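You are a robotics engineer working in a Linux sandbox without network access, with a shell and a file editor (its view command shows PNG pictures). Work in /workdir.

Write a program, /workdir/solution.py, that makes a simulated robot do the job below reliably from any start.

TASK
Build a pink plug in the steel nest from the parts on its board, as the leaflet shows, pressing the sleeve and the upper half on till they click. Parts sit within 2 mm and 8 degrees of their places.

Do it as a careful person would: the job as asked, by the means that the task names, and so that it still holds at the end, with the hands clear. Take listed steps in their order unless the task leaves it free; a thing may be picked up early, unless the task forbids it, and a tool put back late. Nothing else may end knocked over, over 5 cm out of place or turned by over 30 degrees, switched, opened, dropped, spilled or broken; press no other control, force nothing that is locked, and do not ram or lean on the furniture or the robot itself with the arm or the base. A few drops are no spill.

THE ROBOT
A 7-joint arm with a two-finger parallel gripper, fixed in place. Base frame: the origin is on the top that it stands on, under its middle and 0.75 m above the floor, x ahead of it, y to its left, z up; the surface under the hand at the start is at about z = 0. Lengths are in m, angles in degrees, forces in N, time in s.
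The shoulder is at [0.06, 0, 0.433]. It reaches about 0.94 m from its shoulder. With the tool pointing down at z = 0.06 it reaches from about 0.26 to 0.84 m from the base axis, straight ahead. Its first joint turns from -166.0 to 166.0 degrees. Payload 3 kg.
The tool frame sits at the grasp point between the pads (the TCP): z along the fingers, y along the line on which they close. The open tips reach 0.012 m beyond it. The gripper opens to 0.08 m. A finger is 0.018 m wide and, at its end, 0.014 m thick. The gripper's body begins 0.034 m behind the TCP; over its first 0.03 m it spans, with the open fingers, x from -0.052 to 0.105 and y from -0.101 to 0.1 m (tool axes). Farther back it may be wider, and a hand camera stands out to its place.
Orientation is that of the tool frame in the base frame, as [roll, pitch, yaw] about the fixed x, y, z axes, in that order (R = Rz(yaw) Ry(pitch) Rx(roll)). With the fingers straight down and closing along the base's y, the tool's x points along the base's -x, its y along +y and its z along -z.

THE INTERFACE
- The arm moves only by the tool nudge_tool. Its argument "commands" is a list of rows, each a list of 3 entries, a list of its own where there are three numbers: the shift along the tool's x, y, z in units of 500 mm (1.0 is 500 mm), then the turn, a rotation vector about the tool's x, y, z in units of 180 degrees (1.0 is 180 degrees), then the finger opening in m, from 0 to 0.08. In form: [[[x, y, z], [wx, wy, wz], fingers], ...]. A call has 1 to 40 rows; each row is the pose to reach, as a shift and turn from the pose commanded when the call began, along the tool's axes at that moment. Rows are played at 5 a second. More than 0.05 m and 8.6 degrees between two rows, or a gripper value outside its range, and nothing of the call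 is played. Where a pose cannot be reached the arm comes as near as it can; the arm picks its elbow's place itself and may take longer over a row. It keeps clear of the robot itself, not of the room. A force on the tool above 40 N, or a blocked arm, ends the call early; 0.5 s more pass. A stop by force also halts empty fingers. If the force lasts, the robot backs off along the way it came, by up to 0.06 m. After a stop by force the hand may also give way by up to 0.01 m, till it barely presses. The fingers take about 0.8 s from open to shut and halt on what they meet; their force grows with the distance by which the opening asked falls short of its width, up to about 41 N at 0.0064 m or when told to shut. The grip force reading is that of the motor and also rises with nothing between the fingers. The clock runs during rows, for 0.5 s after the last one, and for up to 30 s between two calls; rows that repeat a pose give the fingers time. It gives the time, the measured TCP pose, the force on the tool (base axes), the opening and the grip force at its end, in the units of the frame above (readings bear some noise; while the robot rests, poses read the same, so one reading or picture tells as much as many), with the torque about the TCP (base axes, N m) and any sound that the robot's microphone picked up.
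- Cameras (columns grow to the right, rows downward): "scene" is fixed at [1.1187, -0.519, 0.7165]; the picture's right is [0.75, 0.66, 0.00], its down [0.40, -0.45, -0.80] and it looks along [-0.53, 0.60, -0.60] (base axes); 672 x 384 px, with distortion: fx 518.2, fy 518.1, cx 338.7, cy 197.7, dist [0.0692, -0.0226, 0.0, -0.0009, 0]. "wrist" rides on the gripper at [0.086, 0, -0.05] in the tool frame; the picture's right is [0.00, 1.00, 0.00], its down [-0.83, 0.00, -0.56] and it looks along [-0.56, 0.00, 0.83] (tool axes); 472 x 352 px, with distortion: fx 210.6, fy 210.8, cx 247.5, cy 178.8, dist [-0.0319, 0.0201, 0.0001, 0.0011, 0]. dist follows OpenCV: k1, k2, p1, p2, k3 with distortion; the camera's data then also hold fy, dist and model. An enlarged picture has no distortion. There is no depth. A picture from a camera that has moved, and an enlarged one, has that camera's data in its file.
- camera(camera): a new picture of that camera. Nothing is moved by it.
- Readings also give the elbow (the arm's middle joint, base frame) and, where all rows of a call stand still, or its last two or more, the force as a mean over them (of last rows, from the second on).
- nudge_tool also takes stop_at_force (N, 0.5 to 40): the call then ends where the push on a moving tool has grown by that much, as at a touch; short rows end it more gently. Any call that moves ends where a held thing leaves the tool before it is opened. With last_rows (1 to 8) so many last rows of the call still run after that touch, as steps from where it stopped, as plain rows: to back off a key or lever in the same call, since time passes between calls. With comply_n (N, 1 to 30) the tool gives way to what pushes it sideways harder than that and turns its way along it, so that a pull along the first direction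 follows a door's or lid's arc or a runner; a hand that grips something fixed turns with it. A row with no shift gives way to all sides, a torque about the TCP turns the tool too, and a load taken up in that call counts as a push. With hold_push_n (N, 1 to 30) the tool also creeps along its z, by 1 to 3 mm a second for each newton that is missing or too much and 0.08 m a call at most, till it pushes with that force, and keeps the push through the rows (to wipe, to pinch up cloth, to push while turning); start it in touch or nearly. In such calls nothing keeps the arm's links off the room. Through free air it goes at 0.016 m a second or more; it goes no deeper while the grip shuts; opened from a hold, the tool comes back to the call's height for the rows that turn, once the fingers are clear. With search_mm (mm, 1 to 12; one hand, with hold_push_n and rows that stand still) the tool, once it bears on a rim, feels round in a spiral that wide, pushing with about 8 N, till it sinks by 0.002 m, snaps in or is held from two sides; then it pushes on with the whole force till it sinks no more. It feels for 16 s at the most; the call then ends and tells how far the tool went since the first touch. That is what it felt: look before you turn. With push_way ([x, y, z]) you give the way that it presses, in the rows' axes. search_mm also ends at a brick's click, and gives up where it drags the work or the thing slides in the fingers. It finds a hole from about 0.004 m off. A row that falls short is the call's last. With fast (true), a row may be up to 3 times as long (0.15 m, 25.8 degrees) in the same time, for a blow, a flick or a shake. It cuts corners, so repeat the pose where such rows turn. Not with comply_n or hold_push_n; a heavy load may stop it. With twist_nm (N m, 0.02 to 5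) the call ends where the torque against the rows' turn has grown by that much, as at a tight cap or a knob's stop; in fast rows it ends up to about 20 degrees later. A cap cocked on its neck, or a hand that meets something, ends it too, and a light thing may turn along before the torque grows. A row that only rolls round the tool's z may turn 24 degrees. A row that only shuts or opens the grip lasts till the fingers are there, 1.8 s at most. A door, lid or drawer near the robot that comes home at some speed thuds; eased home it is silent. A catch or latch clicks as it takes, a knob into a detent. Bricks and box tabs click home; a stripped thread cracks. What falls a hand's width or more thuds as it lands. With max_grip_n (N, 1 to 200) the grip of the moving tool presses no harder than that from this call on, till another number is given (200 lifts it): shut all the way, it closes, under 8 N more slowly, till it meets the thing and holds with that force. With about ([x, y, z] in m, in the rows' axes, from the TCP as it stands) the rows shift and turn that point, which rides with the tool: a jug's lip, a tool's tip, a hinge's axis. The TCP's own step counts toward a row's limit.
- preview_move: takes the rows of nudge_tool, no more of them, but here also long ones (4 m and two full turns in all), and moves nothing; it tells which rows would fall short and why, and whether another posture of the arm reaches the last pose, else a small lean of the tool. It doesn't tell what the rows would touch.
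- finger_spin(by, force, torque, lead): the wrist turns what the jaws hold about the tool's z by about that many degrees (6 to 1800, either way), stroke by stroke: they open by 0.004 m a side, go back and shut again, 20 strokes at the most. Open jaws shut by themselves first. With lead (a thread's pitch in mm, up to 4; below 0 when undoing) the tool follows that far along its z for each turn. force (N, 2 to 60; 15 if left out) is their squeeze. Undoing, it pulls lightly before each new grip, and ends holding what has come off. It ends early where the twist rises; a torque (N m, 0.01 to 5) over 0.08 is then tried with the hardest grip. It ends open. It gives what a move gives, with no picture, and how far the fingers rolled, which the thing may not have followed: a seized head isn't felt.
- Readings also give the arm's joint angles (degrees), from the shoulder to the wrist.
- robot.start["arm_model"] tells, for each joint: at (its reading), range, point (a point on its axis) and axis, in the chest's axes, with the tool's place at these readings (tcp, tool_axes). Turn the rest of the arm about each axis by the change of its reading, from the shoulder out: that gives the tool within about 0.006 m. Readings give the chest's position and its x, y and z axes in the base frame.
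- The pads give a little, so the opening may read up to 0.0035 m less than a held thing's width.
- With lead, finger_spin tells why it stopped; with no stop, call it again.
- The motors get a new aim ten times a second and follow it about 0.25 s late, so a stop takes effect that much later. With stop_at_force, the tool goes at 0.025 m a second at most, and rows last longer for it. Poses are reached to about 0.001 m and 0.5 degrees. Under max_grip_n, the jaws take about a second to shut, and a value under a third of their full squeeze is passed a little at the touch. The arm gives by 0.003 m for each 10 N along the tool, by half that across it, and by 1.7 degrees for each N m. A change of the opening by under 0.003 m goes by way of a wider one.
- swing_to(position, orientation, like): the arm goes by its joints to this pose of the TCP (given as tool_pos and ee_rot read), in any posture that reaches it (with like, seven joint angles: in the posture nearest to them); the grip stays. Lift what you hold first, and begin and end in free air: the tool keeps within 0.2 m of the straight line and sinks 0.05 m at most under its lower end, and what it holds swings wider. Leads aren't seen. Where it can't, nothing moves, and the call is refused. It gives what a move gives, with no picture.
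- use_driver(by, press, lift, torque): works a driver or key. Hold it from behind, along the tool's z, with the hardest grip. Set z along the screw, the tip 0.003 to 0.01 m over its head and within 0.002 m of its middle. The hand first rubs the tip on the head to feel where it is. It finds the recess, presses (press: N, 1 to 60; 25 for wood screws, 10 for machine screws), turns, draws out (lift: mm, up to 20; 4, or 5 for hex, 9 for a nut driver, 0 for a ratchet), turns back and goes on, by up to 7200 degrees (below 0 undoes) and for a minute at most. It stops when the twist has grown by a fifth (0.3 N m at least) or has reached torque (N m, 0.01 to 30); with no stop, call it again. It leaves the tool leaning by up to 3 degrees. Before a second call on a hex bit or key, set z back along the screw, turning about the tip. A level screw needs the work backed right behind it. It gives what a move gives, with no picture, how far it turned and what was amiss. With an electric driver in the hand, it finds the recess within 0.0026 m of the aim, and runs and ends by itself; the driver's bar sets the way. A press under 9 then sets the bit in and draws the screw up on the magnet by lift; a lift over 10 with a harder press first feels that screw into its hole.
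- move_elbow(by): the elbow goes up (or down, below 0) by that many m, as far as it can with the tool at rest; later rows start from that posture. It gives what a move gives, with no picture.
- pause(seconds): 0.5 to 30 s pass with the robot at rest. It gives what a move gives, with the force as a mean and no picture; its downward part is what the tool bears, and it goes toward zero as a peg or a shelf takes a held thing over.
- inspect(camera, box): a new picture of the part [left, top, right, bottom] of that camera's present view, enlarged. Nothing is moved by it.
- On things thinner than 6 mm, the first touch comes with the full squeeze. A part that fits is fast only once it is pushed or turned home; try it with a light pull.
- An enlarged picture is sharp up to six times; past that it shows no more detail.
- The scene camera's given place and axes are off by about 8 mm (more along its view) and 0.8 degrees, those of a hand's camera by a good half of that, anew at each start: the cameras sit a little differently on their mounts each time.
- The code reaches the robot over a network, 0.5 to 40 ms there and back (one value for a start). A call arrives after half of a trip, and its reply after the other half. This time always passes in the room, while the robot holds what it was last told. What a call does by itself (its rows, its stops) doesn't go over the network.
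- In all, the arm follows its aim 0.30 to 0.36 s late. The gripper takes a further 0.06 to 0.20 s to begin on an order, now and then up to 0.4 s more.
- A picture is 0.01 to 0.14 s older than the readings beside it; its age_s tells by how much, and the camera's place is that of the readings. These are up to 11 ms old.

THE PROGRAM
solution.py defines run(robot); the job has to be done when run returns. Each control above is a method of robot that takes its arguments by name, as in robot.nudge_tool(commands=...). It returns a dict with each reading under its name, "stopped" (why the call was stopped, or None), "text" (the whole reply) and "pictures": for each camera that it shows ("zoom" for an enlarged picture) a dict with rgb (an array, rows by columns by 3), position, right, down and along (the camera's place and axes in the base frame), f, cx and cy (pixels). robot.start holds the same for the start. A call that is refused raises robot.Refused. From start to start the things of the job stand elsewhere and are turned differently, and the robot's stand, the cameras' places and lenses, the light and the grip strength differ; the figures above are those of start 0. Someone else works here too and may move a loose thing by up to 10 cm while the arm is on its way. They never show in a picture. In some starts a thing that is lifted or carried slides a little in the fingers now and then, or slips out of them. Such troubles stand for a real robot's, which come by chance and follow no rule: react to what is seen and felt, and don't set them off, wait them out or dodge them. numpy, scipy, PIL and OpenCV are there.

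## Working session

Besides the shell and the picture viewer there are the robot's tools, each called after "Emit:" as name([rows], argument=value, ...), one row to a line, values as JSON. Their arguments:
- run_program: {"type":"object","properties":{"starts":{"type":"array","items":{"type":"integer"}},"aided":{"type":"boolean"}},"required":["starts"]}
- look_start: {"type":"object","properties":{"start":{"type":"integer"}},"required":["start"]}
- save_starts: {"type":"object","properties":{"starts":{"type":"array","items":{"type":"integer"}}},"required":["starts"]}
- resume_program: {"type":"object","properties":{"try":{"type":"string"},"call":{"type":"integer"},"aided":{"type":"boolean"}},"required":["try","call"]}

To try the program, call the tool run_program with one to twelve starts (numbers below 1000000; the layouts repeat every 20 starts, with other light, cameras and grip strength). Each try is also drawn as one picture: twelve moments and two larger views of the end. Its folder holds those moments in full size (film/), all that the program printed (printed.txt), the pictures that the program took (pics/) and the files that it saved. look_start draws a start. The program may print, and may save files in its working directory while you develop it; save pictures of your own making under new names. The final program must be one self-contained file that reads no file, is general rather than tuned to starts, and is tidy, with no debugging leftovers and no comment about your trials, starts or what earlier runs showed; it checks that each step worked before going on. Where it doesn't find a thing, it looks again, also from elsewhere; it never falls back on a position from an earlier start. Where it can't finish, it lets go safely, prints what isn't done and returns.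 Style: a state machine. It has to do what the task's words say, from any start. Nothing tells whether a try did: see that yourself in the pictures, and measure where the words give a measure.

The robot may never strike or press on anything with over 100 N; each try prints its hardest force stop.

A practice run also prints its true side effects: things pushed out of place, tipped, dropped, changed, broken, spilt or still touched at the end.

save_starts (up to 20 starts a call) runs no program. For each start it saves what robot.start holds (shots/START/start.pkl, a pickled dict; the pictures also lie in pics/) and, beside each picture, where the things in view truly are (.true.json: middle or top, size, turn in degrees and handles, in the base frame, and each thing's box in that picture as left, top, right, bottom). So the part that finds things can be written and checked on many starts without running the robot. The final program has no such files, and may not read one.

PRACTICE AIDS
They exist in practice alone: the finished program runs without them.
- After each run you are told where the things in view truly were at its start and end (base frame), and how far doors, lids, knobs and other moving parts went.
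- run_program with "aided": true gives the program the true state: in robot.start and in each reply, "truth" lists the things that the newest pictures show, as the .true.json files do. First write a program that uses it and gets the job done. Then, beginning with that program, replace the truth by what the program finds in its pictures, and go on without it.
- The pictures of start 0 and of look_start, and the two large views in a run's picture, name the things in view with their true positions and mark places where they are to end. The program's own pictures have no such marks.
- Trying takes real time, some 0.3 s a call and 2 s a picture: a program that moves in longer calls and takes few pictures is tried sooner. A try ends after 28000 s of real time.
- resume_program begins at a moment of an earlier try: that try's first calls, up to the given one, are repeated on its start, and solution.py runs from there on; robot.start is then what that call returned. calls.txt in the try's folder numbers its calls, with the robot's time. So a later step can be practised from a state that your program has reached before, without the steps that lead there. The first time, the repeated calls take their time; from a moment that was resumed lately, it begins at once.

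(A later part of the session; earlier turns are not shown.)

```bash
cd /workdir && ls && wc -l src/*.py && cat build.sh && cat src/a_geom.py src/b_models.py
```

```text
HP.pkl
__pycache__
build.sh
cal0.py
d003.npy
dev.py
fit5.pkl
ims.pkl
lib0.py
m003.npy
m004.npy
m005.npy
m_scene0.png
m_scene1.png
mont.py
ortho.py
pics
pm.py
runs
shapefit.py
shots
solution.py
src
src_c4
start0
summ.py
t1.py
t10.py
t11.py
t12.py
t13.py
t14.py
t15.py
t16.py
t17.py
t18.py
t19.py
t2.py
t3.py
t4.py
t5.py
t6.py
t7.py
t8.py
t9.py
tri.py
v.png
v2.png
v3.png
v4.png
   143 src/a_geom.py
   111 src/b_models.py
   288 src/c_fit.py
   141 src/d_arm.py
   200 src/e_plan.py
   490 src/f_job.py
    90 src/old_d_arm.py
    13 src/x_board.py
    49 src/x_drop.py
   189 src/x_exp.py
    14 src/x_reach.py
    17 src/x_short.py
    37 src/x_sleeve.py
    18 src/x_slip.py
    30 src/x_small.py
   181 src/x_under.py
    70 src/z_debug.py
  2081 total
#!/bin/bash
cd /workdir; out=solution.py; : > $out
for f in "$@"; do cat src/$f.py >> $out; echo >> $out; done
python3 -m py_compile $out
import re
from collections import namedtuple
from dataclasses import dataclass
from itertools import product
from operator import itemgetter

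import cv2
import numpy as np
from scipy.spatial import ConvexHull
from scipy.spatial.transform import Rotation

# ---------------------------------------------------------------- poses (mm, degrees)


def pose(xyz=(0, 0, 0), rotvec=(0, 0, 0)):
    T = np.eye(4)
    T[:3, :3] = Rotation.from_rotvec(np.array(rotvec, float), degrees=True).as_matrix()
    T[:3, 3] = xyz
    return T


def flat(x=0.0, y=0.0, z=0.0, yaw=0.0):
    return pose((x, y, z), (0, 0, yaw))


def inv(T):
    return np.linalg.inv(T)


def move(T, points):
    return np.asarray(points, float) @ T[:3, :3].T + T[:3, 3]


def raised(T, height):
    return pose((0, 0, height)) @ T


def turned(T, rotvec, about=(0, 0, 0)):
    """The pose after a turn about the fixed axes, round a point that rides with it."""
    centre = move(T, about)
    return pose(centre, rotvec) @ pose(-centre) @ T


def framed(x, z, origin):
    """The pose with these x and z axes."""
    T = pose(origin)
    T[:3, :3] = np.c_[x, np.cross(z, x), z]
    return T


def rotvec_of(T):
    return Rotation.from_matrix(T[:3, :3]).as_rotvec(degrees=True)


def angle_of(T):
    return np.linalg.norm(rotvec_of(T))


def yaw_of(T):
    return np.degrees(np.arctan2(T[1, 0] - T[0, 1], T[0, 0] + T[1, 1]))


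def tilt_of(T):
    return np.degrees(np.arccos(np.clip(T[2, 2], -1, 1)))


def unit(v):
    return v / np.maximum(np.linalg.norm(v, axis=-1, keepdims=True), 1e-12)


# ---------------------------------------------------------------- shapes made of convex pieces


class Shape:
    """A union of convex pieces, with points sampled along its outer edges."""

    def __init__(self, pieces, spacing=0.7):
        self.pieces = [np.array(p, float) for p in pieces]
        hulls = [ConvexHull(p) for p in self.pieces]
        planes = [np.unique(h.equations.round(6), axis=0) for h in hulls]
        self.first = np.cumsum([0] + [len(p) for p in planes[:-1]])
        self.planes = np.vstack(planes)
        self.corners = np.vstack(self.pieces)
        self.middle = (self.corners.min(0) + self.corners.max(0)) / 2
        rows = []
        for hull in hulls:
            for i, near in enumerate(hull.neighbors):
                for k, j in enumerate(near):
                    n1, n2 = hull.equations[i, :3], hull.equations[j, :3]
                    if j > i and n1 @ n2 < 0.9999:
                        a, b = hull.points[np.delete(hull.simplices[i], k)]
                        count = int(round(np.linalg.norm(b - a) / spacing))
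                        rows += [np.r_[a + (b - a) * (s + 0.5) / count, unit(b - a), n1, n2]
                                 for s in range(count)]
        p, d, n1, n2 = np.split(np.array(rows), 4, axis=1)
        over1 = unit(n2 - n1 * np.sum(n1 * n2, 1, keepdims=True))
        over2 = unit(n1 - n2 * np.sum(n1 * n2, 1, keepdims=True))
        seam = self.contains(p + 0.1 * over1 - 0.001 * n1) | self.contains(p + 0.1 * over2 - 0.001 * n2)
        self.point, self.along, self.n1, self.n2 = (v[~seam] for v in (p, d, n1, n2))
        self.sharp = np.sum(self.n1 * self.n2, 1) < 0.6

    def distance(self, points):
        """A lower bound of the points' distance from the shape, negative inside it."""
        side = points @ self.planes[:, :3].T + self.planes[:, 3]
        return np.maximum.reduceat(side, self.first, axis=1).min(1)

    def contains(self, points):
        return self.distance(points) < 0

    def hides(self, eye, points, grow=-0.05):
        """Tells for each point whether the shape lies between it and the eye."""
        start = self.planes[:, :3] @ eye + self.planes[:, 3] - grow
        rate = (points - eye) @ self.planes[:, :3].T
        rate[rate == 0] = 1e-9
        cross = -start / rate
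        enter = np.maximum.reduceat(np.where(rate < 0, cross, 0), self.first, axis=1)
        leave = np.minimum.reduceat(np.where(rate > 0, cross, 1), self.first, axis=1)
        return (enter < leave).any(1)

    def edges_seen_from(self, eye):
        """Indices of the edge points on the outline or on a crease."""
        sight = unit(eye - self.point)
        f1, f2 = np.sum(sight * self.n1, 1), np.sum(sight * self.n2, 1)
        index = np.flatnonzero(((f1 > 0) != (f2 > 0)) | (self.sharp & (f1 > 0)))
        return index[~self.hides(eye, self.point[index])]


def box(x0, x1, y0, y1, z0, z1):
    return [(x, y, z) for x in (x0, x1) for y in (y0, y1) for z in (z0, z1)]


def prism(corners, z0, z1):
    return [(x, y, z) for x, y in corners for z in (z0, z1)]


def ring(radius, count=24):
    angle = np.arange(count) * 2 * np.pi / count
    return radius * np.c_[np.cos(angle), np.sin(angle)]


def mirrored(pieces):
    return [np.array(p) * (s, 1, 1) for p in pieces for s in (1, -1)]

# ---------------------------------------------------------------- the kit and the hand
# Every part has y along the plug, from the cord to the blades, and z up as it lies in the open lower half.

RIM = 7.92          # height of a plug half
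POCKET_X = 6.32     # the pins lie this far to either side
NEST_FLOOR, POST_TOP = 21.75, 35.5
BOARD_THICK, STAND_HIGH = 9.0, 10.0
TIP = 12.25         # the finger tips reach this far beyond the TCP


def half_pieces():
    """What both plug halves have: floor, walls with blade slots and cord notch, and the screw boss."""
    outer = np.array([(12.3, 21.35), (13.3, 20.9), (13.66, 19.9), (13.66, -3.2), (13.2, -4.8), (10.1, -8.4),
                      (8.76, -11.2), (8.43, -14.15), (9.02, -16.6), (10.35, -19.0), (11.62, -20.25), (11.62, -21.35)])
    inner = np.array([(12.03, 20.12), (12.35, 19.98), (12.43, 19.65), (12.43, -3.03), (12.1, -4.2), (9.05, -7.73),
                      (7.56, -10.86), (7.18, -14.23), (7.87, -17.05), (9.36, -19.74), (9.7, -20.1), (9.7, -20.12)])
    spans = [slice(i, i + 2) for i in range(len(outer) - 1)]
    walls = [prism([*outer[s], *inner[s]], 0.85, RIM) for s in spans]
    walls += [prism([(7.26, 21.35), (7.26, 20.12), outer[0], inner[0]], 0.85, RIM),
              prism([(4.93, -21.35), (4.93, -20.12), outer[-1], inner[-1]], 0.85, RIM)]
    floor = [[(side * x, y, z) for edge, z in ((outer, 0.85), (inner, 0)) for x, y in edge[s] for side in (1, -1)]
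             for s in spans]
    return mirrored(walls) + floor + [
        box(-5.38, 5.38, 20.12, 21.35, 0.85, RIM), box(-8, 8, 20.12, 21.35, 0.85, 4.7),
        box(-6, 6, -21.35, -20.12, 0.85, 4.55), prism(ring(3.44) + (0, 1.53), 0.85, RIM),
        prism(ring(1.7, 12) + (0, 1.53), RIM, RIM + 0.02)]


def pocket_pieces():
    """The ribs and the two chamfered pin pockets of the lower half."""
    cheeks = [[(POCKET_X + side * x, y, z) for x, z in ((3.4, 0.85), (3.4, 3.3), (4.63, 4.67), (4.63, 0.85))
               for y in (6.42, 16.2)] for side in (1, -1)]
    back = [(POCKET_X + x, y, z) for y, z in ((7.6, 0.85), (7.6, 3.3), (6.42, 4.67), (6.42, 0.85)) for x in (-4.63, 4.63)]
    return mirrored(cheeks + [back, box(9.45, 12.5, 16.2, 17.4, 0.85, 7.04)]) + [
        box(-0.52, 0.52, -9.6, 20.12, 0.85, 7.35), box(-3.19, 3.19, 16.2, 17.4, 0.85, 7.04),
        box(-12.5, 12.5, 16.2, 17.4, 0.85, 4.72), box(-8.2, 8.2, -10.95, -9.8, 0.85, 5.2)]


def pin_pieces():
    blade = [(-6.34, 2.62), (-6.34, 9.02), (12.89, 9.02), (14.14, 8.5), (14.66, 7.25), (14.66, 4.39), (14.14, 3.14),
             (12.89, 2.62)]
    screw = (0, -10.25)
    return [box(-2.9, 2.9, -14.3, -6.34, 0, 6.55), [(x, y, z) for x in (-0.63, 0.63) for y, z in blade],
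            prism(ring(2.55, 16) + screw, 8.0, 9.0) + prism(ring(1.55, 16) + screw, 9.0, 9.65),
            prism(ring(1.27, 12) + screw, 6.55, 8.0),
            [(x, 10.6 + y, 5.82 + z) for x in (-0.65, 0.65) for y, z in ring(1.3, 10)]]


def sleeve_pieces():
    def lathed(*profile):
        return [(x, y, z) for y, radius in profile for x, z in ring(radius)]
    return [lathed((-11.5, 3.84), (-5.5, 4.88), (5.5, 4.88), (6.4, 4.2)), lathed((6.4, 3.06), (9.8, 3.06)),
            box(-4.43, 4.43, 9.8, 11.5, -4.43, 4.43), lathed((-11.52, 2.75), (-11.5, 2.75))]


def nest_pieces():
    def post(inside, outside):
        return [(inside, NEST_FLOOR), (inside, 31.3), (outside - 0.93 * np.sign(outside), POST_TOP),
                (outside, POST_TOP), (outside, NEST_FLOOR)]
    posts = [[(x, y, z) for x, z in post(14.26, 18.12) for y in (13.98, 24.25)],
             [(x, y, z) for y, z in post(20.36, 24.25) for x in (9.59, 14.26)],
             [(x, y, z) for x, z in post(12.13, 16.02) for y in (-27.34, -19.05)],
             [(x, y, z) for y, z in post(-23.38, -27.34) for x in (7.61, 12.13)]]
    plate = box(-51.9, 51.9, -41.85, 41.85, 0, 12.3) + box(-50.45, 50.45, -40.4, 40.4, 12.3, 13.77)
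    return [plate, box(-19.74, 19.74, -31.74, 27.75, 13.77, NEST_FLOOR), *TAG.pieces] + mirrored(posts)


def board_pieces():
    """The board with the nest's cleats and the parts' stands, in the nest's frame."""
    cleats = [box(x0, x1, side * y0, side * 52, 0, 8.2) for side in (1, -1)
              for x0, x1, y0 in ((52.5, 62, 27), (33, 52.5, 42.5))]
    pins = [box(x - 2.5, x + 2.5, y0, y1, 0, top) for x in (96, 138)
            for y0, y1, top in ((-49.8, -40.3, STAND_HIGH), (-32.2, -24.5, 12.6))]
    cradle = [box(111.3, 118.7, 22.9, 46.6, 0, STAND_HIGH)] + [box(x, x + 1, 27, 38.6, 9, 12.3) for x in (110.2, 118.8)]
    halves = [box(-122.6, -107.3, -41.9, -8.3, 0, STAND_HIGH), box(-125.6, -104.3, 18.3, 61.8, 0, STAND_HIGH)]
    return [box(-160, 160, -75, 75, -BOARD_THICK, 0)] + mirrored(cleats) + pins + cradle + halves


def finger_pieces():
    """One finger, with its grooved pad's face at y = 0."""
    tip = [(8.8, 7.9), (7.55, 10.95), (4.5, TIP)]
    lower = [(x, 0, z) for x, z in tip + [(8.8, 5.83), (2.13, 5.83), (2.13, TIP)]]
    lower += [(x, 1.46, z) for x, z in tip + [(0, TIP), (0, 3.62), (8.8, 3.62)]]
    upper = [(x, 0, z) for x in (2.13, 8.8) for z in (-5.15, 1.41)] + [(x, 1.46, z) for x in (0, 8.8) for z in (-5.15, 3.62)]
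    section = [(side * x, z) for x, z in tip + [(8.8, -5.15)] for side in (1, -1)]
    stem = [(side * x, y + out, z) for x, out, z in ((8.86, 0, -5.15), (10.43, 10.0, -22.6))
            for side in (1, -1) for y in (7.68, 15.34)]
    return mirrored([lower, upper]) + [[(x, y, z) for x, z in section for y in (1.46, 14.34)], stem]


def finger_poses(gap):
    return [flat(0, side * gap / 2, 0, 90 - 90 * side) for side in (1, -1)]


def facing_camera(point):
    """The plane through a point of the tool frame that faces the hand camera."""
    sight = unit(MOUNT[:3, 3] - point)
    return framed(unit(np.cross((0, 1, 0), sight)), sight, point)


TAG = Shape([box(-13.95, 13.95, -41.4, -32.9, 13.77, 13.9)])    # the yellow label on the nest
LOWER = Shape(half_pieces() + pocket_pieces())
UPPER = Shape(half_pieces() + [prism(ring(2.75, 16) + (0, 1.53), -0.02, 0)])
PIN = Shape(pin_pieces(), 0.5)
SLEEVE = Shape(sleeve_pieces(), 0.5)
NEST = Shape(nest_pieces(), 1.0)
BOARD = Shape(board_pieces(), 2.0)
FINGER = Shape(finger_pieces())
MOUNT = pose((86.2, 0, -50.6), (0, -34.22, 0)) @ flat(yaw=90)    # the hand camera in the tool frame
FLIP = pose(rotvec=(0, 180, 0))
```

```bash
cd /workdir && cat src/c_fit.py src/d_arm.py
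```

```text
# ---------------------------------------------------------------- pictures and edge fitting

EDGE_FLOOR, EDGE_HALF = 0.025, 0.08     # contrasts at which an edge begins to count, and counts half
READING_NOISE = (0.13, 0.13, 0.13, 0.03, 0.03, 0.03)
SEEN, SURE = 0.55, 0.7                  # shares of its edges that a thing must show

Match = namedtuple("Match", "score T support")
score_of = itemgetter(0)


class Guess:
    """A pose to be fitted, and how far it may be off along and about its own axes (0 holds it fixed)."""

    def __init__(self, T, slack=(0, 0, 0, 0, 0, 0)):
        self.T = T.copy()
        self.prior = T.copy()
        self.slack = np.array(slack, float)


class View:
    """A picture with the camera pose that came with it."""

    def __init__(self, picture):
        self.rgb = picture["rgb"].astype(np.float32) / 255
        self.image = cv2.GaussianBlur(np.sqrt(self.rgb + 0.01), (0, 0), 0.7)
        self.size = np.array(self.rgb.shape[1::-1])
        self.focal = np.array([picture["f"], picture.get("fy", picture["f"])])
        self.centre = np.array([picture["cx"], picture["cy"]])
        self.dist = picture.get("dist", np.zeros(5))
        axes = np.array([picture["right"], picture["down"], picture["along"]]).T
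        self.given = np.eye(4)
        self.given[:3, :3] = Rotation.from_matrix(axes).as_matrix()
        self.given[:3, 3] = 1000 * np.array(picture["position"])
        self.jitter = Guess(np.eye(4), READING_NOISE)

    def camera(self, mount_error):
        return self.given @ mount_error @ self.jitter.T

    def tool(self, mount_error):
        return self.camera(mount_error) @ inv(MOUNT @ mount_error)

    def pixels(self, points):
        """Projects points given in the camera's frame."""
        depth = np.maximum(points[..., 2], 1.0)
        x, y = points[..., 0] / depth, points[..., 1] / depth
        k1, k2, p1, p2, k3 = self.dist
        r2 = np.minimum(x * x + y * y, 4.0)
        k = 1 + r2 * (k1 + r2 * (k2 + r2 * k3))
        bent = (x * k + 2 * p1 * x * y + p2 * (r2 + 2 * x * x), y * k + p1 * (r2 + 2 * y * y) + 2 * p2 * x * y)
        return np.stack(bent, -1) * self.focal + self.centre

    def shows(self, uv, margin=3):
        return ((uv > margin) & (uv < self.size - 1 - margin)).all(-1)

    def sample(self, image, uv):
        uv = uv.astype(np.float32)
        return cv2.remap(image, uv[..., 0], uv[..., 1], cv2.INTER_LINEAR, borderMode=cv2.BORDER_REPLICATE)

    def on_plane(self, image, plane, half, cell):
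        """Redraws the image on the x-y plane of a pose in the camera's frame; also tells which cells it covers."""
        ticks = np.arange(-half, half + 1) * cell
        points = move(plane, np.stack([*np.meshgrid(ticks, ticks), np.zeros((len(ticks),) * 2)], -1))
        uv = self.pixels(points)
        seen = self.shows(uv, 1) & (points[..., 2] > 10)
        if seen.any():
            image = cv2.GaussianBlur(image, (0, 0), max(0.3, 0.4 * cell * self.focal[0] / np.median(points[seen, 2])))
        return self.sample(image, uv), seen

    def edge_offsets(self, uv, normal, width):
        """For each point, the offset along its normal to the likeliest edge, and that edge's weight."""
        reach = int(2.5 * width) + 3
        steps = np.arange(-reach, reach + 1)
        line = uv[:, None] + steps[None, :, None] * normal[:, None]
        tangent = normal[:, None, ::-1] * (1, -1)
        profile = sum(self.sample(self.image, line + t * tangent) for t in (-1.5, 0, 1.5)) / 3
        slope = np.linalg.norm(profile[:, 2:] - profile[:, :-2], axis=2)
        left, mid, right = slope[:, :-2], slope[:, 1:-1], slope[:, 2:]
        peak = (mid > left) & (mid >= right) & (mid > EDGE_FLOOR)
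        offset = steps[2:-2] + 0.5 * (left - right) / np.minimum(left - 2 * mid + right, -1e-6)
        weight = peak * mid / (mid + EDGE_HALF) * np.exp(-0.5 * (offset / width) ** 2)
        rows, best = np.arange(len(uv)), weight.argmax(1)
        return np.where(weight[rows, best] > 0, offset[rows, best], 0), weight[rows, best]


class Sighting:
    """A shape in a view. Its pose is in the base frame, or in the tool's if it rides with the hand.
    Hiders are the shapes that may stand in front of it, with their poses in the base frame."""

    def __init__(self, view, shape, guess, in_hand=False, hiders=()):
        self.view, self.shape, self.guess, self.in_hand, self.hiders = view, shape, guess, in_hand, hiders
        self.point = self.along = np.zeros((0, 3))

    def frame(self, mount_error):
        """The frame of its pose, seen from the camera."""
        return inv(MOUNT @ mount_error if self.in_hand else self.view.camera(mount_error))

    def select(self, mount_error, clip=True):
        """Chooses the edge points that are in sight."""
        T = self.frame(mount_error) @ self.guess.T
        index = self.shape.edges_seen_from(inv(T)[:3, 3])
        points = move(T, self.shape.point[index])
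        keep = (points[:, 2] > 10) & (self.view.shows(self.view.pixels(points)) | (not clip))
        for shape, place in self.hiders:
            local = inv(place) @ self.view.camera(mount_error)
            keep[keep] = ~shape.hides(local[:3, 3], move(local, points[keep]), grow=0.15)
        self.point, self.along = self.shape.point[index[keep]], self.shape.along[index[keep]]

    def measure(self, mount_error, width_mm):
        """Edge offsets, their weights, and their derivatives by the shape's pose and by the camera's."""
        T = self.frame(mount_error) @ self.guess.T
        q = move(T, self.point)
        uv = self.view.pixels(q)
        tangent = self.view.pixels(q + 0.05 * self.along @ T[:3, :3].T) - uv
        normal = unit(tangent)[:, ::-1] * (1, -1)
        grad = np.stack([np.sum((self.view.pixels(q + 0.01 * e) - uv) * normal, 1) for e in np.eye(3)], 1) / 0.01
        scale = self.view.focal[0] / max(10.0, np.median(q[:, 2]))
        offset, weight = self.view.edge_offsets(uv, normal, max(0.9, width_mm * scale))
        weight *= np.minimum(1, np.linalg.norm(tangent, axis=1) / (0.025 * scale))
        local = grad @ T[:3, :3]
        by_pose = np.c_[local, np.radians(np.cross(self.point, local))]
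        by_camera = -np.c_[grad, np.radians(np.cross(q, grad))]
        return offset, weight, by_pose, by_camera

    def support(self, mount_error):
        """The share of the expected edge points that lie on an edge of the picture."""
        self.select(mount_error)
        if len(self.point) < 25:
            return 0.0
        return float(np.mean(self.measure(mount_error, 0.15)[1] > 0.15))


def fit(sightings, mount, widths=(0.8, 0.5, 0.3, 0.15), jitter=False):
    """Moves the guesses until the shapes' edges meet those of the pictures. The mount error is a guess too;
    with jitter, each view's own pose may give by the noise of its reading."""
    guesses = [mount] + [s.guess for s in sightings] + [s.view.jitter for s in sightings if jitter]
    guesses = list({id(g): g for g in guesses}.values())
    columns = {id(g): 6 * i + np.arange(6) for i, g in enumerate(guesses)}
    slack = np.concatenate([g.slack for g in guesses])
    free = slack > 0
    pull = 1 / slack[free] ** 2
    for width in widths:
        for s in sightings:
            s.select(mount.T)
        for _ in range(3):
            H, b = np.zeros((len(slack), len(slack))), np.zeros(len(slack))
            for s in sightings:
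                if len(s.point) < 5:
                    continue
                offset, weight, by_pose, by_camera = s.measure(mount.T, width)
                J = np.zeros((len(offset), len(slack)))
                J[:, columns[id(mount)]], J[:, columns[id(s.guess)]] = by_camera, by_pose
                if jitter and not s.in_hand:
                    J[:, columns[id(s.view.jitter)]] = by_camera
                weight = weight * 0.1 * min(1, 0.3 / width) ** 2
                H += J.T @ (J * weight[:, None])
                b += J.T @ (weight * offset)
            drift = [inv(g.prior) @ g.T for g in guesses]
            drift = np.concatenate([np.r_[d[:3, 3], rotvec_of(d)] for d in drift])
            step = np.zeros(len(slack))
            step[free] = np.linalg.solve(H[np.ix_(free, free)] + np.diag(pull), b[free] - pull * drift[free])
            for g, d in zip(guesses, step.reshape(-1, 6)):
                g.T = g.T @ pose(d[:3], d[3:])


def slide(sighting, mount_error, trials, plane, reach, cell):
    """Slides the shape, from each trial pose, over a plane through its middle, by up to reach either way.
    Returns the score and the pose of each trial's best match."""
    view = sighting.view
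    plane_seen = sighting.frame(mount_error) @ plane
    eye = inv(plane_seen)[:3, 3]

    def cast(points):
        return (eye + (points - eye) * eye[2] / (eye[2] - points[:, 2:]))[:, :2] / cell

    stencils = []
    for T in trials:
        trial = Sighting(view, sighting.shape, Guess(T), sighting.in_hand, sighting.hiders)
        trial.select(mount_error, clip=False)
        spots = cast(move(inv(plane) @ T, trial.point))
        ahead = cast(move(inv(plane) @ T, trial.point + 0.05 * trial.along)) - spots
        stencils.append((spots, 2 * np.arctan2(ahead[:, 1], ahead[:, 0])))
    radius = min(250, int(max(np.abs(spots).max(initial=0) for spots, _ in stencils)) + 2)
    steps = int(reach / cell)
    image, seen = view.on_plane(view.image, plane_seen, radius + steps, cell)
    gx, gy = cv2.Scharr(image, -1, 1, 0) / 16, cv2.Scharr(image, -1, 0, 1) / 16
    field = np.dstack([np.sum(gy * gy - gx * gx, 2), np.sum(-2 * gx * gy, 2)])
    strength = np.sqrt(np.linalg.norm(field, axis=2, keepdims=True)) + 1e-6
    field = cv2.GaussianBlur(field * seen[..., None] / (strength * (strength + EDGE_HALF)), (0, 0), 0.8)
    found = []
    for T, (spots, angle) in zip(trials, stencils):
        stencil = np.zeros((2 * radius + 1, 2 * radius + 1, 2), np.float32)
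        cols, rows = np.clip(np.round(spots).astype(int) + radius, 0, 2 * radius).T
        np.add.at(stencil, (rows, cols), np.c_[np.cos(angle), np.sin(angle)] / max(len(angle), 50))
        _, score, _, (col, row) = cv2.minMaxLoc(cv2.matchTemplate(field.astype(np.float32), stencil, cv2.TM_CCORR))
        found.append((score, plane @ flat((col - steps) * cell, (row - steps) * cell) @ inv(plane) @ T))
    return found


def slide_together(views, mount_error, shape, trials, reach, cell):
    """Slides the shape in several views, and puts each trial where their lines of sight meet."""
    start = move(trials[0], shape.middle)
    eyes = np.array([view.camera(mount_error)[:3, 3] for view in views]) - start
    slides = [slide(Sighting(view, shape, None), mount_error, trials, pose(start), reach, cell) for view in views]
    found = []
    for T, matches in zip(trials, zip(*slides)):
        sights = unit(np.array([move(P, shape.middle) for _, P in matches]) - start - eyes)
        across = np.eye(3) - sights[:, :, None] * sights[:, None]
        shift = np.linalg.solve(across.sum(0) + 1e-3 * np.eye(3), np.einsum("vij,vj->i", across, eyes))
        miss = np.linalg.norm(np.einsum("vij,vj->vi", across, shift - eyes))
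        found.append((sum(score for score, _ in matches) - 0.03 * miss, pose(shift) @ T))
    return found


def lying(shape, rests, spot):
    """The shape with its middle on the spot, in each of its rests and turned every way."""
    return [flat(*spot, yaw) @ rest @ pose(-shape.middle) for rest in rests for yaw in range(0, 360, 10)]


def identify(views, mount_error, shape, rests, spot, hiders):
    """The match in which the shape, lying near the spot, explains the views best.
    What the hiders cover counts half as missing, so that a known thing is not taken for the shape."""
    def fitted(T):
        guess = Guess(T, (4, 4, 4, 15, 15, 15))
        whole = [Sighting(view, shape, guess) for view in views]
        fit(whole, Guess(mount_error), (1.5, 0.8, 0.5, 0.3, 0.15), jitter=True)
        shown = [Sighting(view, shape, guess, hiders=hiders) for view in views]
        hits = sum(s.support(mount_error) * len(s.point) for s in shown)
        count = max(1, sum(len(s.point) for s in whole + shown) / 2)
        return Match(hits - 0.35 * count, guess.T, hits / count)

    def leaning(T, step):
        leans = [turned(T, (step * x, step * y, 0), shape.middle) for x, y in product(range(-2, 3), repeat=2)]
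        return best_of(slide_together(views, mount_error, shape, leans, 4, 0.4), 2)

    best = Match(-np.inf, None, 0)
    for height in (0, 12, 24):
        trials = lying(shape, rests, spot + (0, 0, height))
        seeds = best_of(slide_together(views, mount_error, shape, trials, 20, 0.6), 6, angle=40)
        best = max([best] + [fitted(T) for seed in seeds for T in (seed, leaning(seed, 15)[0])], key=score_of)
        overturned = turned(best.T, 180 * best.T[:3, 1], shape.middle)
        best = max([best] + [fitted(T) for T in leaning(best.T, 5) + leaning(overturned, 5)], key=score_of)
        if best.support > SURE:
            break
    return best


def yellow_spots(view, mount_error, plane, reach):
    """Where on the plane small things lie that are yellower than what is round them, and by how much."""
    _, green, blue = np.moveaxis(view.rgb, 2, 0)
    tint, seen = view.on_plane((green - blue) / (green + blue + 0.3), inv(view.camera(mount_error)) @ plane, reach, 1.0)
    tint = cv2.GaussianBlur(cv2.morphologyEx(tint, cv2.MORPH_TOPHAT, np.ones((15, 15))), (0, 0), 1.5)
    peaks = np.argwhere((tint == cv2.dilate(tint, np.ones((9, 9)))) & (tint > 0.07) & seen)
    return [(tint[row, col], plane @ flat(col - reach, row - reach)) for row, col in peaks]


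def board_candidates(view, cell=4.0):
    """Where a wooden board with a steel plate in its middle may lie on the dark cloth, with scores."""
    middle, half, radius = flat(350, 0, BOARD_THICK), int(850 / cell), int(215 / cell)
    red, green, blue = np.moveaxis(view.rgb + 0.02, 2, 0)
    total = red + green + blue
    wood = np.clip((green - blue) / total, -0.02, 0.09) - 1.5 * np.clip((red - green) / total - 0.12, 0, 0.06)
    image, seen = view.on_plane(wood.astype(np.float32), inv(view.given) @ middle, half, cell)
    seen = seen.astype(np.float32)
    image *= seen
    x, y = np.meshgrid(*[np.arange(-radius, radius + 1) * cell] * 2)
    found = []
    for yaw in range(-90, 90, 5):
        u, v = np.abs(move(flat(yaw=-yaw), np.dstack([x, y, 0 * x]))[..., :2]).transpose(2, 0, 1)
        area = ((u < 185) & (v < 100)).astype(np.float32)
        board = ((u < 160) & (v < 75) & ((u > 52) | (v > 42))).astype(np.float32)
        n, nb, s, ss, sb = (cv2.matchTemplate(a, b, cv2.TM_CCORR) for a, b in (
            (seen, area), (seen, board), (image, area), (image * image, area), (image, board)))
        n = np.maximum(n, 1)
        spread = np.maximum(ss - s * s / n, 1e-4 * n) * np.maximum(nb - nb * nb / n, 1)
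        score = (sb - s * nb / n) / np.sqrt(spread) * n / area.sum()
        _, best, _, (col, row) = cv2.minMaxLoc(score)
        found.append((best, middle @ flat((col + radius - half) * cell, (row + radius - half) * cell, 0, yaw)))
    return found


def best_of(found, count=1, distance=np.inf, angle=0.0):
    """The best poses of (score, pose) pairs, leaving out those within the distance and the angle of a better one."""
    kept = []
    for _, T in sorted(found, key=score_of, reverse=True):
        steps = [inv(other) @ T for other in kept]
        if len(kept) < count and all(np.linalg.norm(s[:3, 3]) > distance or angle_of(s) > angle for s in steps):
            kept.append(T)
    return kept
# ---------------------------------------------------------------- the arm and its hand camera

GIVE = 8    # near the work the tool yields to pushes of over so many newtons


class Trouble(Exception):
    """A step did not work."""


def heading(T):
    """The hand's yaw against the direction from the robot to it, within the range that the wrist has."""
    return (yaw_of(T @ FLIP) - np.degrees(np.arctan2(T[1, 3], T[0, 3])) + 150) % 360 - 150


def between(start, ends, step):
    """Poses on the straight ways through the ends, near enough to each other to be rows."""
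    poses = []
    for start, end in zip([start, *ends], ends):
        shift, turn = end[:3, 3] - start[:3, 3], rotvec_of(end @ inv(start))
        count = int(np.ceil(max(np.linalg.norm(shift) / step, np.linalg.norm(turn) / 8, 1)))
        poses += [pose(s * shift) @ turned(start, s * turn) for s in np.arange(1, count + 1) / count]
    return poses


def route(start, targets):
    """The targets, with a waypoint added where the wrist has to turn the long way round."""
    poses = [start]
    for end in targets:
        turn = heading(end) - heading(poses[-1])
        if abs(turn) > 120 and angle_of(end @ inv(poses[-1])) > 10:
            poses.append(pose((end - poses[-1])[:3, 3] / 2) @ turned(poses[-1], (0, 0, turn / 2)))
        poses.append(end)
    return poses[1:]


class Arm:
    """Moves the tool to poses in the base frame and takes enlarged pictures with the hand camera."""

    def __init__(self, robot):
        self.robot = robot
        self.lens = View(robot.start["pictures"]["wrist"])
        self.mount = Guess(np.eye(4), (5, 5, 5, 0.6, 0.6, 0.6))
        self.opening = 80.0
        self.offsets = []
        self.clicked = False
        self.read(robot.start)
        self.aim, self.doubt = self.T, 0.1

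    def read(self, reply):
        self.reading = pose(1000 * np.array(reply["tool_pos"]))
        self.reading[:3, :3] = Rotation.from_euler("xyz", reply["ee_rot"], degrees=True).as_matrix()
        self.gap = 1000 * reply["finger_gap"]
        self.force = np.array(reply.get("mean force", reply["ft_force"]))
        self.short = any(name.startswith("out of reach") for name in reply)
        for sound in re.findall("snap|click|pop", str(reply.get("heard"))):
            self.clicked = sound != "pop"

    @property
    def T(self):
        """The tool's pose, in the frame that the hand camera's places are given in."""
        return pose(np.mean(self.offsets[-12:], 0) if self.offsets else (0, 0, 0)) @ self.reading

    @property
    def M(self):
        """How the hand camera sits on its mount."""
        return self.mount.T

    def rows(self, poses):
        steps = [inv(self.aim) @ T for T in poses]
        return [[list(T[:3, 3] / 500), list(rotvec_of(T) / 180), self.opening / 1000] for T in steps]

    def reaches(self, *targets):
        return not self.robot.preview_move(commands=self.rows(route(self.aim, targets))).get("would fall short")

    def play(self, poses, give=GIVE, **options):
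        """Plays rows and tells why they were stopped, if they were. With give, the tool yields to a harder push.
        The arm lands within a millimetre of its aim, so the aim is filtered from the readings."""
        if give:
            options["comply_n"] = give
        way = inv(self.aim) @ poses[-1]
        reply = self.robot.nudge_tool(commands=self.rows(poses), **options)
        self.read(reply)
        self.aim = poses[-1].copy()
        self.doubt += 1e-4 * (way[:3, 3] @ way[:3, 3] + angle_of(way) ** 2) + 0.003
        miss = inv(self.aim) @ self.T
        if reply["stopped"] or self.short:
            self.aim, self.doubt = self.T, 0.3
        elif np.linalg.norm(self.force) < 1.5:
            if np.linalg.norm(miss[:3, 3]) > (3 if give else 9):
                self.aim, self.doubt = self.T, 10.0
            else:
                gain = self.doubt / (self.doubt + (0.1 if give else 3.0))
                self.aim = self.aim @ pose(gain * miss[:3, 3], gain * rotvec_of(miss))
                self.doubt *= 1 - gain
        return reply["stopped"]

    def go(self, *targets, step=30.0, give=GIVE):
        """Moves through free air. Where its joints hold the arm up, it goes on in short rows."""
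        way, halts = between(self.aim, route(self.aim, targets), step), 0
        while way:
            rows = way[:38]
            stopped = self.play(rows + rows[-1:] * 2, give if halts < 3 else 0)
            misses = [np.linalg.norm((T - self.T)[:3, 3]) + angle_of(inv(T) @ self.T) for T in rows]
            if self.short and not stopped and halts < 5:
                way, halts = between(self.aim, way[min(np.argmin(misses) + 1, len(way) - 1):], 7), halts + 1
            elif stopped or misses[-1] > 14:
                raise Trouble(stopped or "the arm fell short")
            else:
                way = way[38:]

    def feel(self, target, step, force):
        """Moves toward the target till the tool meets something."""
        self.play(between(self.aim, [target], step) + [target] * 2, stop_at_force=force)

    def settle(self, target, slack):
        """Comes down on the target again and again, till the tool rests within the slack along its own axes."""
        for attempt in range(10):
            hop = pose(move(flat(yaw=137 * attempt), (0.8, 0, 4)))
            way = [hop @ target, raised(target, 2), target] if attempt else [target, target]
            self.play(between(self.aim, way, 10) + [target])
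            if (np.abs(inv(target) @ self.T)[:3, 3] < slack).all():
                break

    def grip(self, opening, **options):
        self.opening = float(opening)
        self.play([self.aim] * 3, **options)

    def look(self, point, radius):
        """An enlarged picture of the ball with this radius round the point."""
        seen = move(inv(self.T @ MOUNT @ self.M), point)
        size = self.lens.size
        half = size / 2 * np.clip(2 * radius * self.lens.focal[0] / max(seen[2], 1) / size[1], 1 / 6, 0.98)
        middle = np.clip(self.lens.pixels(seen), half, size - half)
        box = [int(round(v)) for v in (*(middle - half), *(middle + half))]
        view = View(self.robot.inspect(camera="wrist", box=box)["pictures"]["zoom"])
        self.offsets.append((view.given @ inv(MOUNT))[:3, 3] - self.reading[:3, 3])
        return view

    def fingers(self, view):
        """The fingers as hiders in a view."""
        return [(FINGER, view.tool(self.M) @ F) for F in finger_poses(self.gap)]
```

```bash
cd /workdir && cat src/e_plan.py
```

```text
# ---------------------------------------------------------------- the parts and how to take hold of them

# The line in the part that the fingers close along, the point between them, the width there, how far the tips reach
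# beyond that point, and how high over its seat the part may be let go (below 0: it cannot be put in so).
Hold = namedtuple("Hold", "axis centre width bite leeway", defaults=(0, -1))
Grasp = namedtuple("Grasp", "cost tool hold opening direct")

ACROSS, ALONG, UPRIGHT = np.eye(3)
LOWER_HOLDS = [Hold(ACROSS, (0, 4, RIM / 2), 27.3, 2.45, 2.0), Hold(ALONG, (0, 0, RIM / 2), 42.7, -1.0, 9.0)]
UPPER_HOLDS = [Hold(ACROSS, (0, 4, RIM / 2), 27.3, 2.45, 1.0), Hold(ALONG, (0, 0, RIM / 2), 42.7, -1.0, 2.5)]
PIN_HOLDS = [Hold(ALONG, (0, 0.2, 5.82), 29.0, 1.3, 2.3), Hold(ACROSS, (0, -10.3, 3.3), 5.8),
             Hold(UPRIGHT, (0, -10.3, 4.8), 9.6), Hold(UPRIGHT, (0, 2, 5.82), 6.4),
             *(Hold((x, 0, 0.855), (0, -10.3, 4.5), 10.5) for x in (0.518, -0.518))]
SLEEVE_HOLDS = [Hold(ALONG, (0, 0, 0), 23.0, -1.8, 2.0),
                *(Hold((x, 0, z), (0, 0, 0), 9.8) for x, z in ring(1, 12)[[0, 1, -1]])]
PIN_DROOP = pose(rotvec=(-7, 0, 0))


def rolled(*angles):
    return [pose(rotvec=(0, angle, 0)) for angle in angles]


@dataclass(eq=False)
class Part:
    """A part of the plug, and how far the work on it has come."""

    name: str
    shape: Shape
    home: np.ndarray            # its place on the board, in the nest's frame
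    seat: np.ndarray            # its place in the plug, in the lower half's frame
    rests: list                 # the ways in which it can lie, the right one first
    holds: list
    grip: float
    lift: float                 # how high over the seat it is lined up
    slack: tuple                # and how closely
    force: float = 3            # the hardest press on it
    clicks: bool = False
    play: tuple = (1.4, 4)      # how far off its seat, and how much turned, it still sits in it
    twins: tuple = (np.eye(4),)     # the turns that leave it the same
    T: np.ndarray = None        # its pose when last seen on the table
    held: np.ndarray = None     # its pose in the tool frame while the fingers hold it
    hold: Hold = None
    at_home: bool = True
    pushed: bool = False
    clicked: bool = False
    seated: bool = False
    troubles: int = 0
    grasps: int = 0

    def righted(self, T, up):
        """Of the poses that are the same as T, the one whose z points most nearly that way."""
        return max((T @ twin for twin in self.twins), key=lambda P: P[:3, 2] @ up)


def kit():
    """The parts in the leaflet's order."""
    pin_rests = [PIN_DROOP @ roll for roll in rolled(0, 90, -90)] + rolled(180)
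    pins = [Part(f"{which} pin", PIN, flat(x, -34.9, STAND_HIGH), flat(side * POCKET_X, 22.2, 2.1), pin_rests,
                 PIN_HOLDS, grip=15, lift=lift, slack=(0.17, 0.4, 0.7))
            for which, x, side, lift in (("first", 96, 1, 5), ("second", 138, -1, 6))]
    lower = Part("lower half", LOWER, flat(-115, -26.4, STAND_HIGH), np.eye(4), rolled(0, 35, -35, 180),
                 LOWER_HOLDS, grip=20, lift=17, slack=(0.4, 0.4, 1.0))
    sleeve = Part("sleeve", SLEEVE, flat(115, 34.2, 14.75), flat(0, -28.8, RIM), rolled(0),
                  SLEEVE_HOLDS, grip=15, lift=7, slack=(0.4, 0.25, 0.7), force=15, clicks=True, play=(2.5, 8),
                  twins=rolled(0, 90, 180, 270))
    upper = Part("upper half", UPPER, flat(-115, 38.4, STAND_HIGH + RIM) @ FLIP, flat(0, 0, 2 * RIM) @ FLIP,
                 rolled(180, 145, -145, 0), UPPER_HOLDS, grip=20, lift=8, slack=(0.3, 0.3, 0.7), force=28, clicks=True)
    return [lower, *pins, sleeve, upper]


def grid(xs, ys, zs):
    return np.array(list(product(xs, ys, zs)), float)


FINGER_POINTS = np.vstack([FINGER.point[::3], grid(np.linspace(-4.5, 4.5, 6), np.linspace(0, 14.3, 9), [TIP])])
BODY_POINTS = np.vstack([grid(np.linspace(-52, 105, 42), np.linspace(-101, 100, 52), [-34]),
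                         grid([-52, 105], np.linspace(-101, 100, 26), np.linspace(-100, -40, 7)),
                         prism(ring(52), -270, -200)])
FAR_END = 195.0     # the leaflet stands beyond the board's far end; no part of the hand goes farther than this
TURN_END = 35.0     # the hand is free to turn as far out as this


def hand_points(*gaps):
    return np.vstack([BODY_POINTS] + [move(F, FINGER_POINTS) for gap in gaps for F in finger_poses(gap)])


class Relief:
    """How high things stand on each spot of the board and round it."""

    CELL, HALF = 0.5, 360

    def __init__(self, board, things, margin):
        self.board, self.frame = board, inv(board)
        self.height = np.full((int(2 * self.HALF / self.CELL) + 1,) * 2, -BOARD_THICK, np.float32)
        pieces = [move(self.frame @ T, piece) for shape, T in things for piece in shape.pieces]
        for piece in sorted(pieces, key=lambda p: p[:, 2].max()):
            cv2.fillConvexPoly(self.height, cv2.convexHull(self.cells(piece)), float(piece[:, 2].max()))
        size = 2 * int(margin / self.CELL) + 1
        self.height = cv2.dilate(self.height, np.ones((size, size), np.uint8))

    def cells(self, points):
        return np.round((np.clip(points[:, :2], -self.HALF, self.HALF) + self.HALF) / self.CELL).astype(np.int32)

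    def gaps(self, T, points):
        """How far each point of something with this pose could go down."""
        points = move(self.frame @ T, points)
        cols, rows = self.cells(points).T
        return points[:, 2] - self.height[rows, cols]

    def overhang(self, tool):
        return move(self.frame @ tool, BODY_POINTS)[:, 0].max() - FAR_END

    def allows(self, tool):
        return self.overhang(tool) < 0 and -135 < heading(tool) < 195


def bite_of(held, hold):
    """How far the finger tips reach beyond the less well covered of the hold's two ends."""
    ends = move(held, np.array(hold.centre) + np.outer((1, -1), hold.axis) * hold.width / 2)
    return np.min(np.interp(np.abs(ends[:, 0]), (4.5, 7.55, 8.8), (TIP, 10.95, 0)) - ends[:, 2])


def stand_off(held, hold, seat, relief):
    """How high over its seat the held part is when the fingers come to rest on something."""
    return max(0.0, -relief.gaps(seat @ inv(held), hand_points(hold.width, hold.width + 6)).min())


def insertable(held, hold, seat, relief):
    """Tells whether a part can be put on its seat as it is held."""
    tool = seat @ inv(held)
    return (abs(held[1, :3] @ hold.axis) > 0.995 and tilt_of(tool @ FLIP) < 24 and relief.allows(tool)
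            and stand_off(held, hold, seat, relief) <= hold.leeway)


def hand_frames(part, T, hold):
    """Frames of the hand at the hold's centre, and what each costs for leaning or for closing askew."""
    axis, centre = T[:3, :3] @ hold.axis, move(T, hold.centre)
    slope = np.degrees(np.arcsin(min(1, abs(axis[2]))))
    if slope > 45:
        return
    for side, share in product((1, -1), (1, 0.6, 0) if slope > 2 else (1,)):
        y = unit(side * axis * (1, 1, share))
        z = unit(y[2] * y - (0, 0, 1))
        level = framed(np.cross(y, z), z, centre)
        down = (inv(level) @ T @ inv(part.home))[:3, 2] * -1
        own = np.degrees(np.arctan2(down[0], down[2]))
        for lean in {-20, -10, 0, 10, 20, 30, 40, float(np.clip(own, -20, 40))}:
            yield level @ rolled(lean)[0], abs(lean) / 20 + abs(lean - own) / 8 + slope * (1 - share) / 4


def grasps(part, T, seat, wide, tight):
    """The ways to take the part from where it lies, the best first."""
    found = []
    for rank, hold in enumerate(part.holds):
        hands = {spare: hand_points(hold.width, hold.width + spare) for spare in (10, 5)}
        for frame, cost in hand_frames(part, T, hold):
            if not wide.allows(frame):
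                continue
            cost += abs(heading(frame) - 20) / 100 + 3 * rank + max(0, wide.overhang(frame) + 25) / 12
            for shift, spare in product((0, 4, -4), hands):
                extra = abs(shift) / 3 + (10 - spare) / 3
                tool = frame @ flat(shift, 0, hold.bite - TIP)
                if (not shift and insertable(inv(tool) @ T, hold, seat, tight)
                        and wide.gaps(tool, hands[spare]).min() > 0.8):
                    found.append(Grasp(cost + extra, tool, hold, hold.width + spare, True))
                tool = frame @ flat(shift, 0, 3.5 - TIP)
                room = wide.gaps(tool, hands[spare]).min()
                bite = bite_of(inv(raised(tool, max(0, -room))) @ T, hold)
                if bite > 0.2:
                    tool = raised(tool, max(0, np.clip(bite - 1.5, -0.7, 0.9) - room))
                    found.append(Grasp(20 + cost + extra - min(bite, 3), tool, hold, hold.width + spare, False))
    return sorted(found, key=lambda g: g.cost)


def places(part, stands, wide):
    """Poses of the hand in which the held part may be let go, with the part's pose after that; the best first."""
    rest = part.rests[0]
    rest = flat(z=-move(rest, part.shape.corners)[:, 2].min()) @ rest
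    apron = np.vstack([part.shape.point[::8] + shift for shift in grid((-2, 2), (-2, 2), [0])])
    apron = move(rest, apron) * (1, 1, 0)
    spots = [(0.0, wide.board @ stand, False) for stand in stands]
    for x, y, yaw in product(range(-140, 141, 4), range(-52, 53, 4), range(0, 360, 45)):
        spot = wide.board @ flat(x, y, 0, yaw)
        if np.abs(wide.gaps(spot, apron)).max() < 0.5:
            spots.append((5 + abs(x) / 50 + (yaw != 0), spot @ rest, True))
    hand = hand_points(part.hold.width, part.hold.width + 6)
    found = []
    for cost, P, may_lean in spots:
        lean = rotvec_of(P @ inv(part.held) @ FLIP @ flat(yaw=-yaw_of(P @ inv(part.held) @ FLIP)))
        angle = np.linalg.norm(lean)
        for left in {0.0, min(angle, 10), min(angle, 20), angle} if may_lean and angle > 20 else {0.0}:
            leaning = turned(P, -left * unit(lean), part.shape.middle)
            if may_lean:
                leaning = raised(leaning, -wide.gaps(leaning, part.shape.corners).min())
            tool = leaning @ inv(part.held)
            if angle - left < 62 and wide.allows(tool):
                drop = max(0.0, 0.8 - wide.gaps(tool, hand).min())
                if drop < (40 if may_lean else 1.5):
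                    found.append((cost + drop + (left / 2 if left <= 20 else 60), raised(tool, drop), P))
    return sorted(found, key=lambda f: f[0])
```

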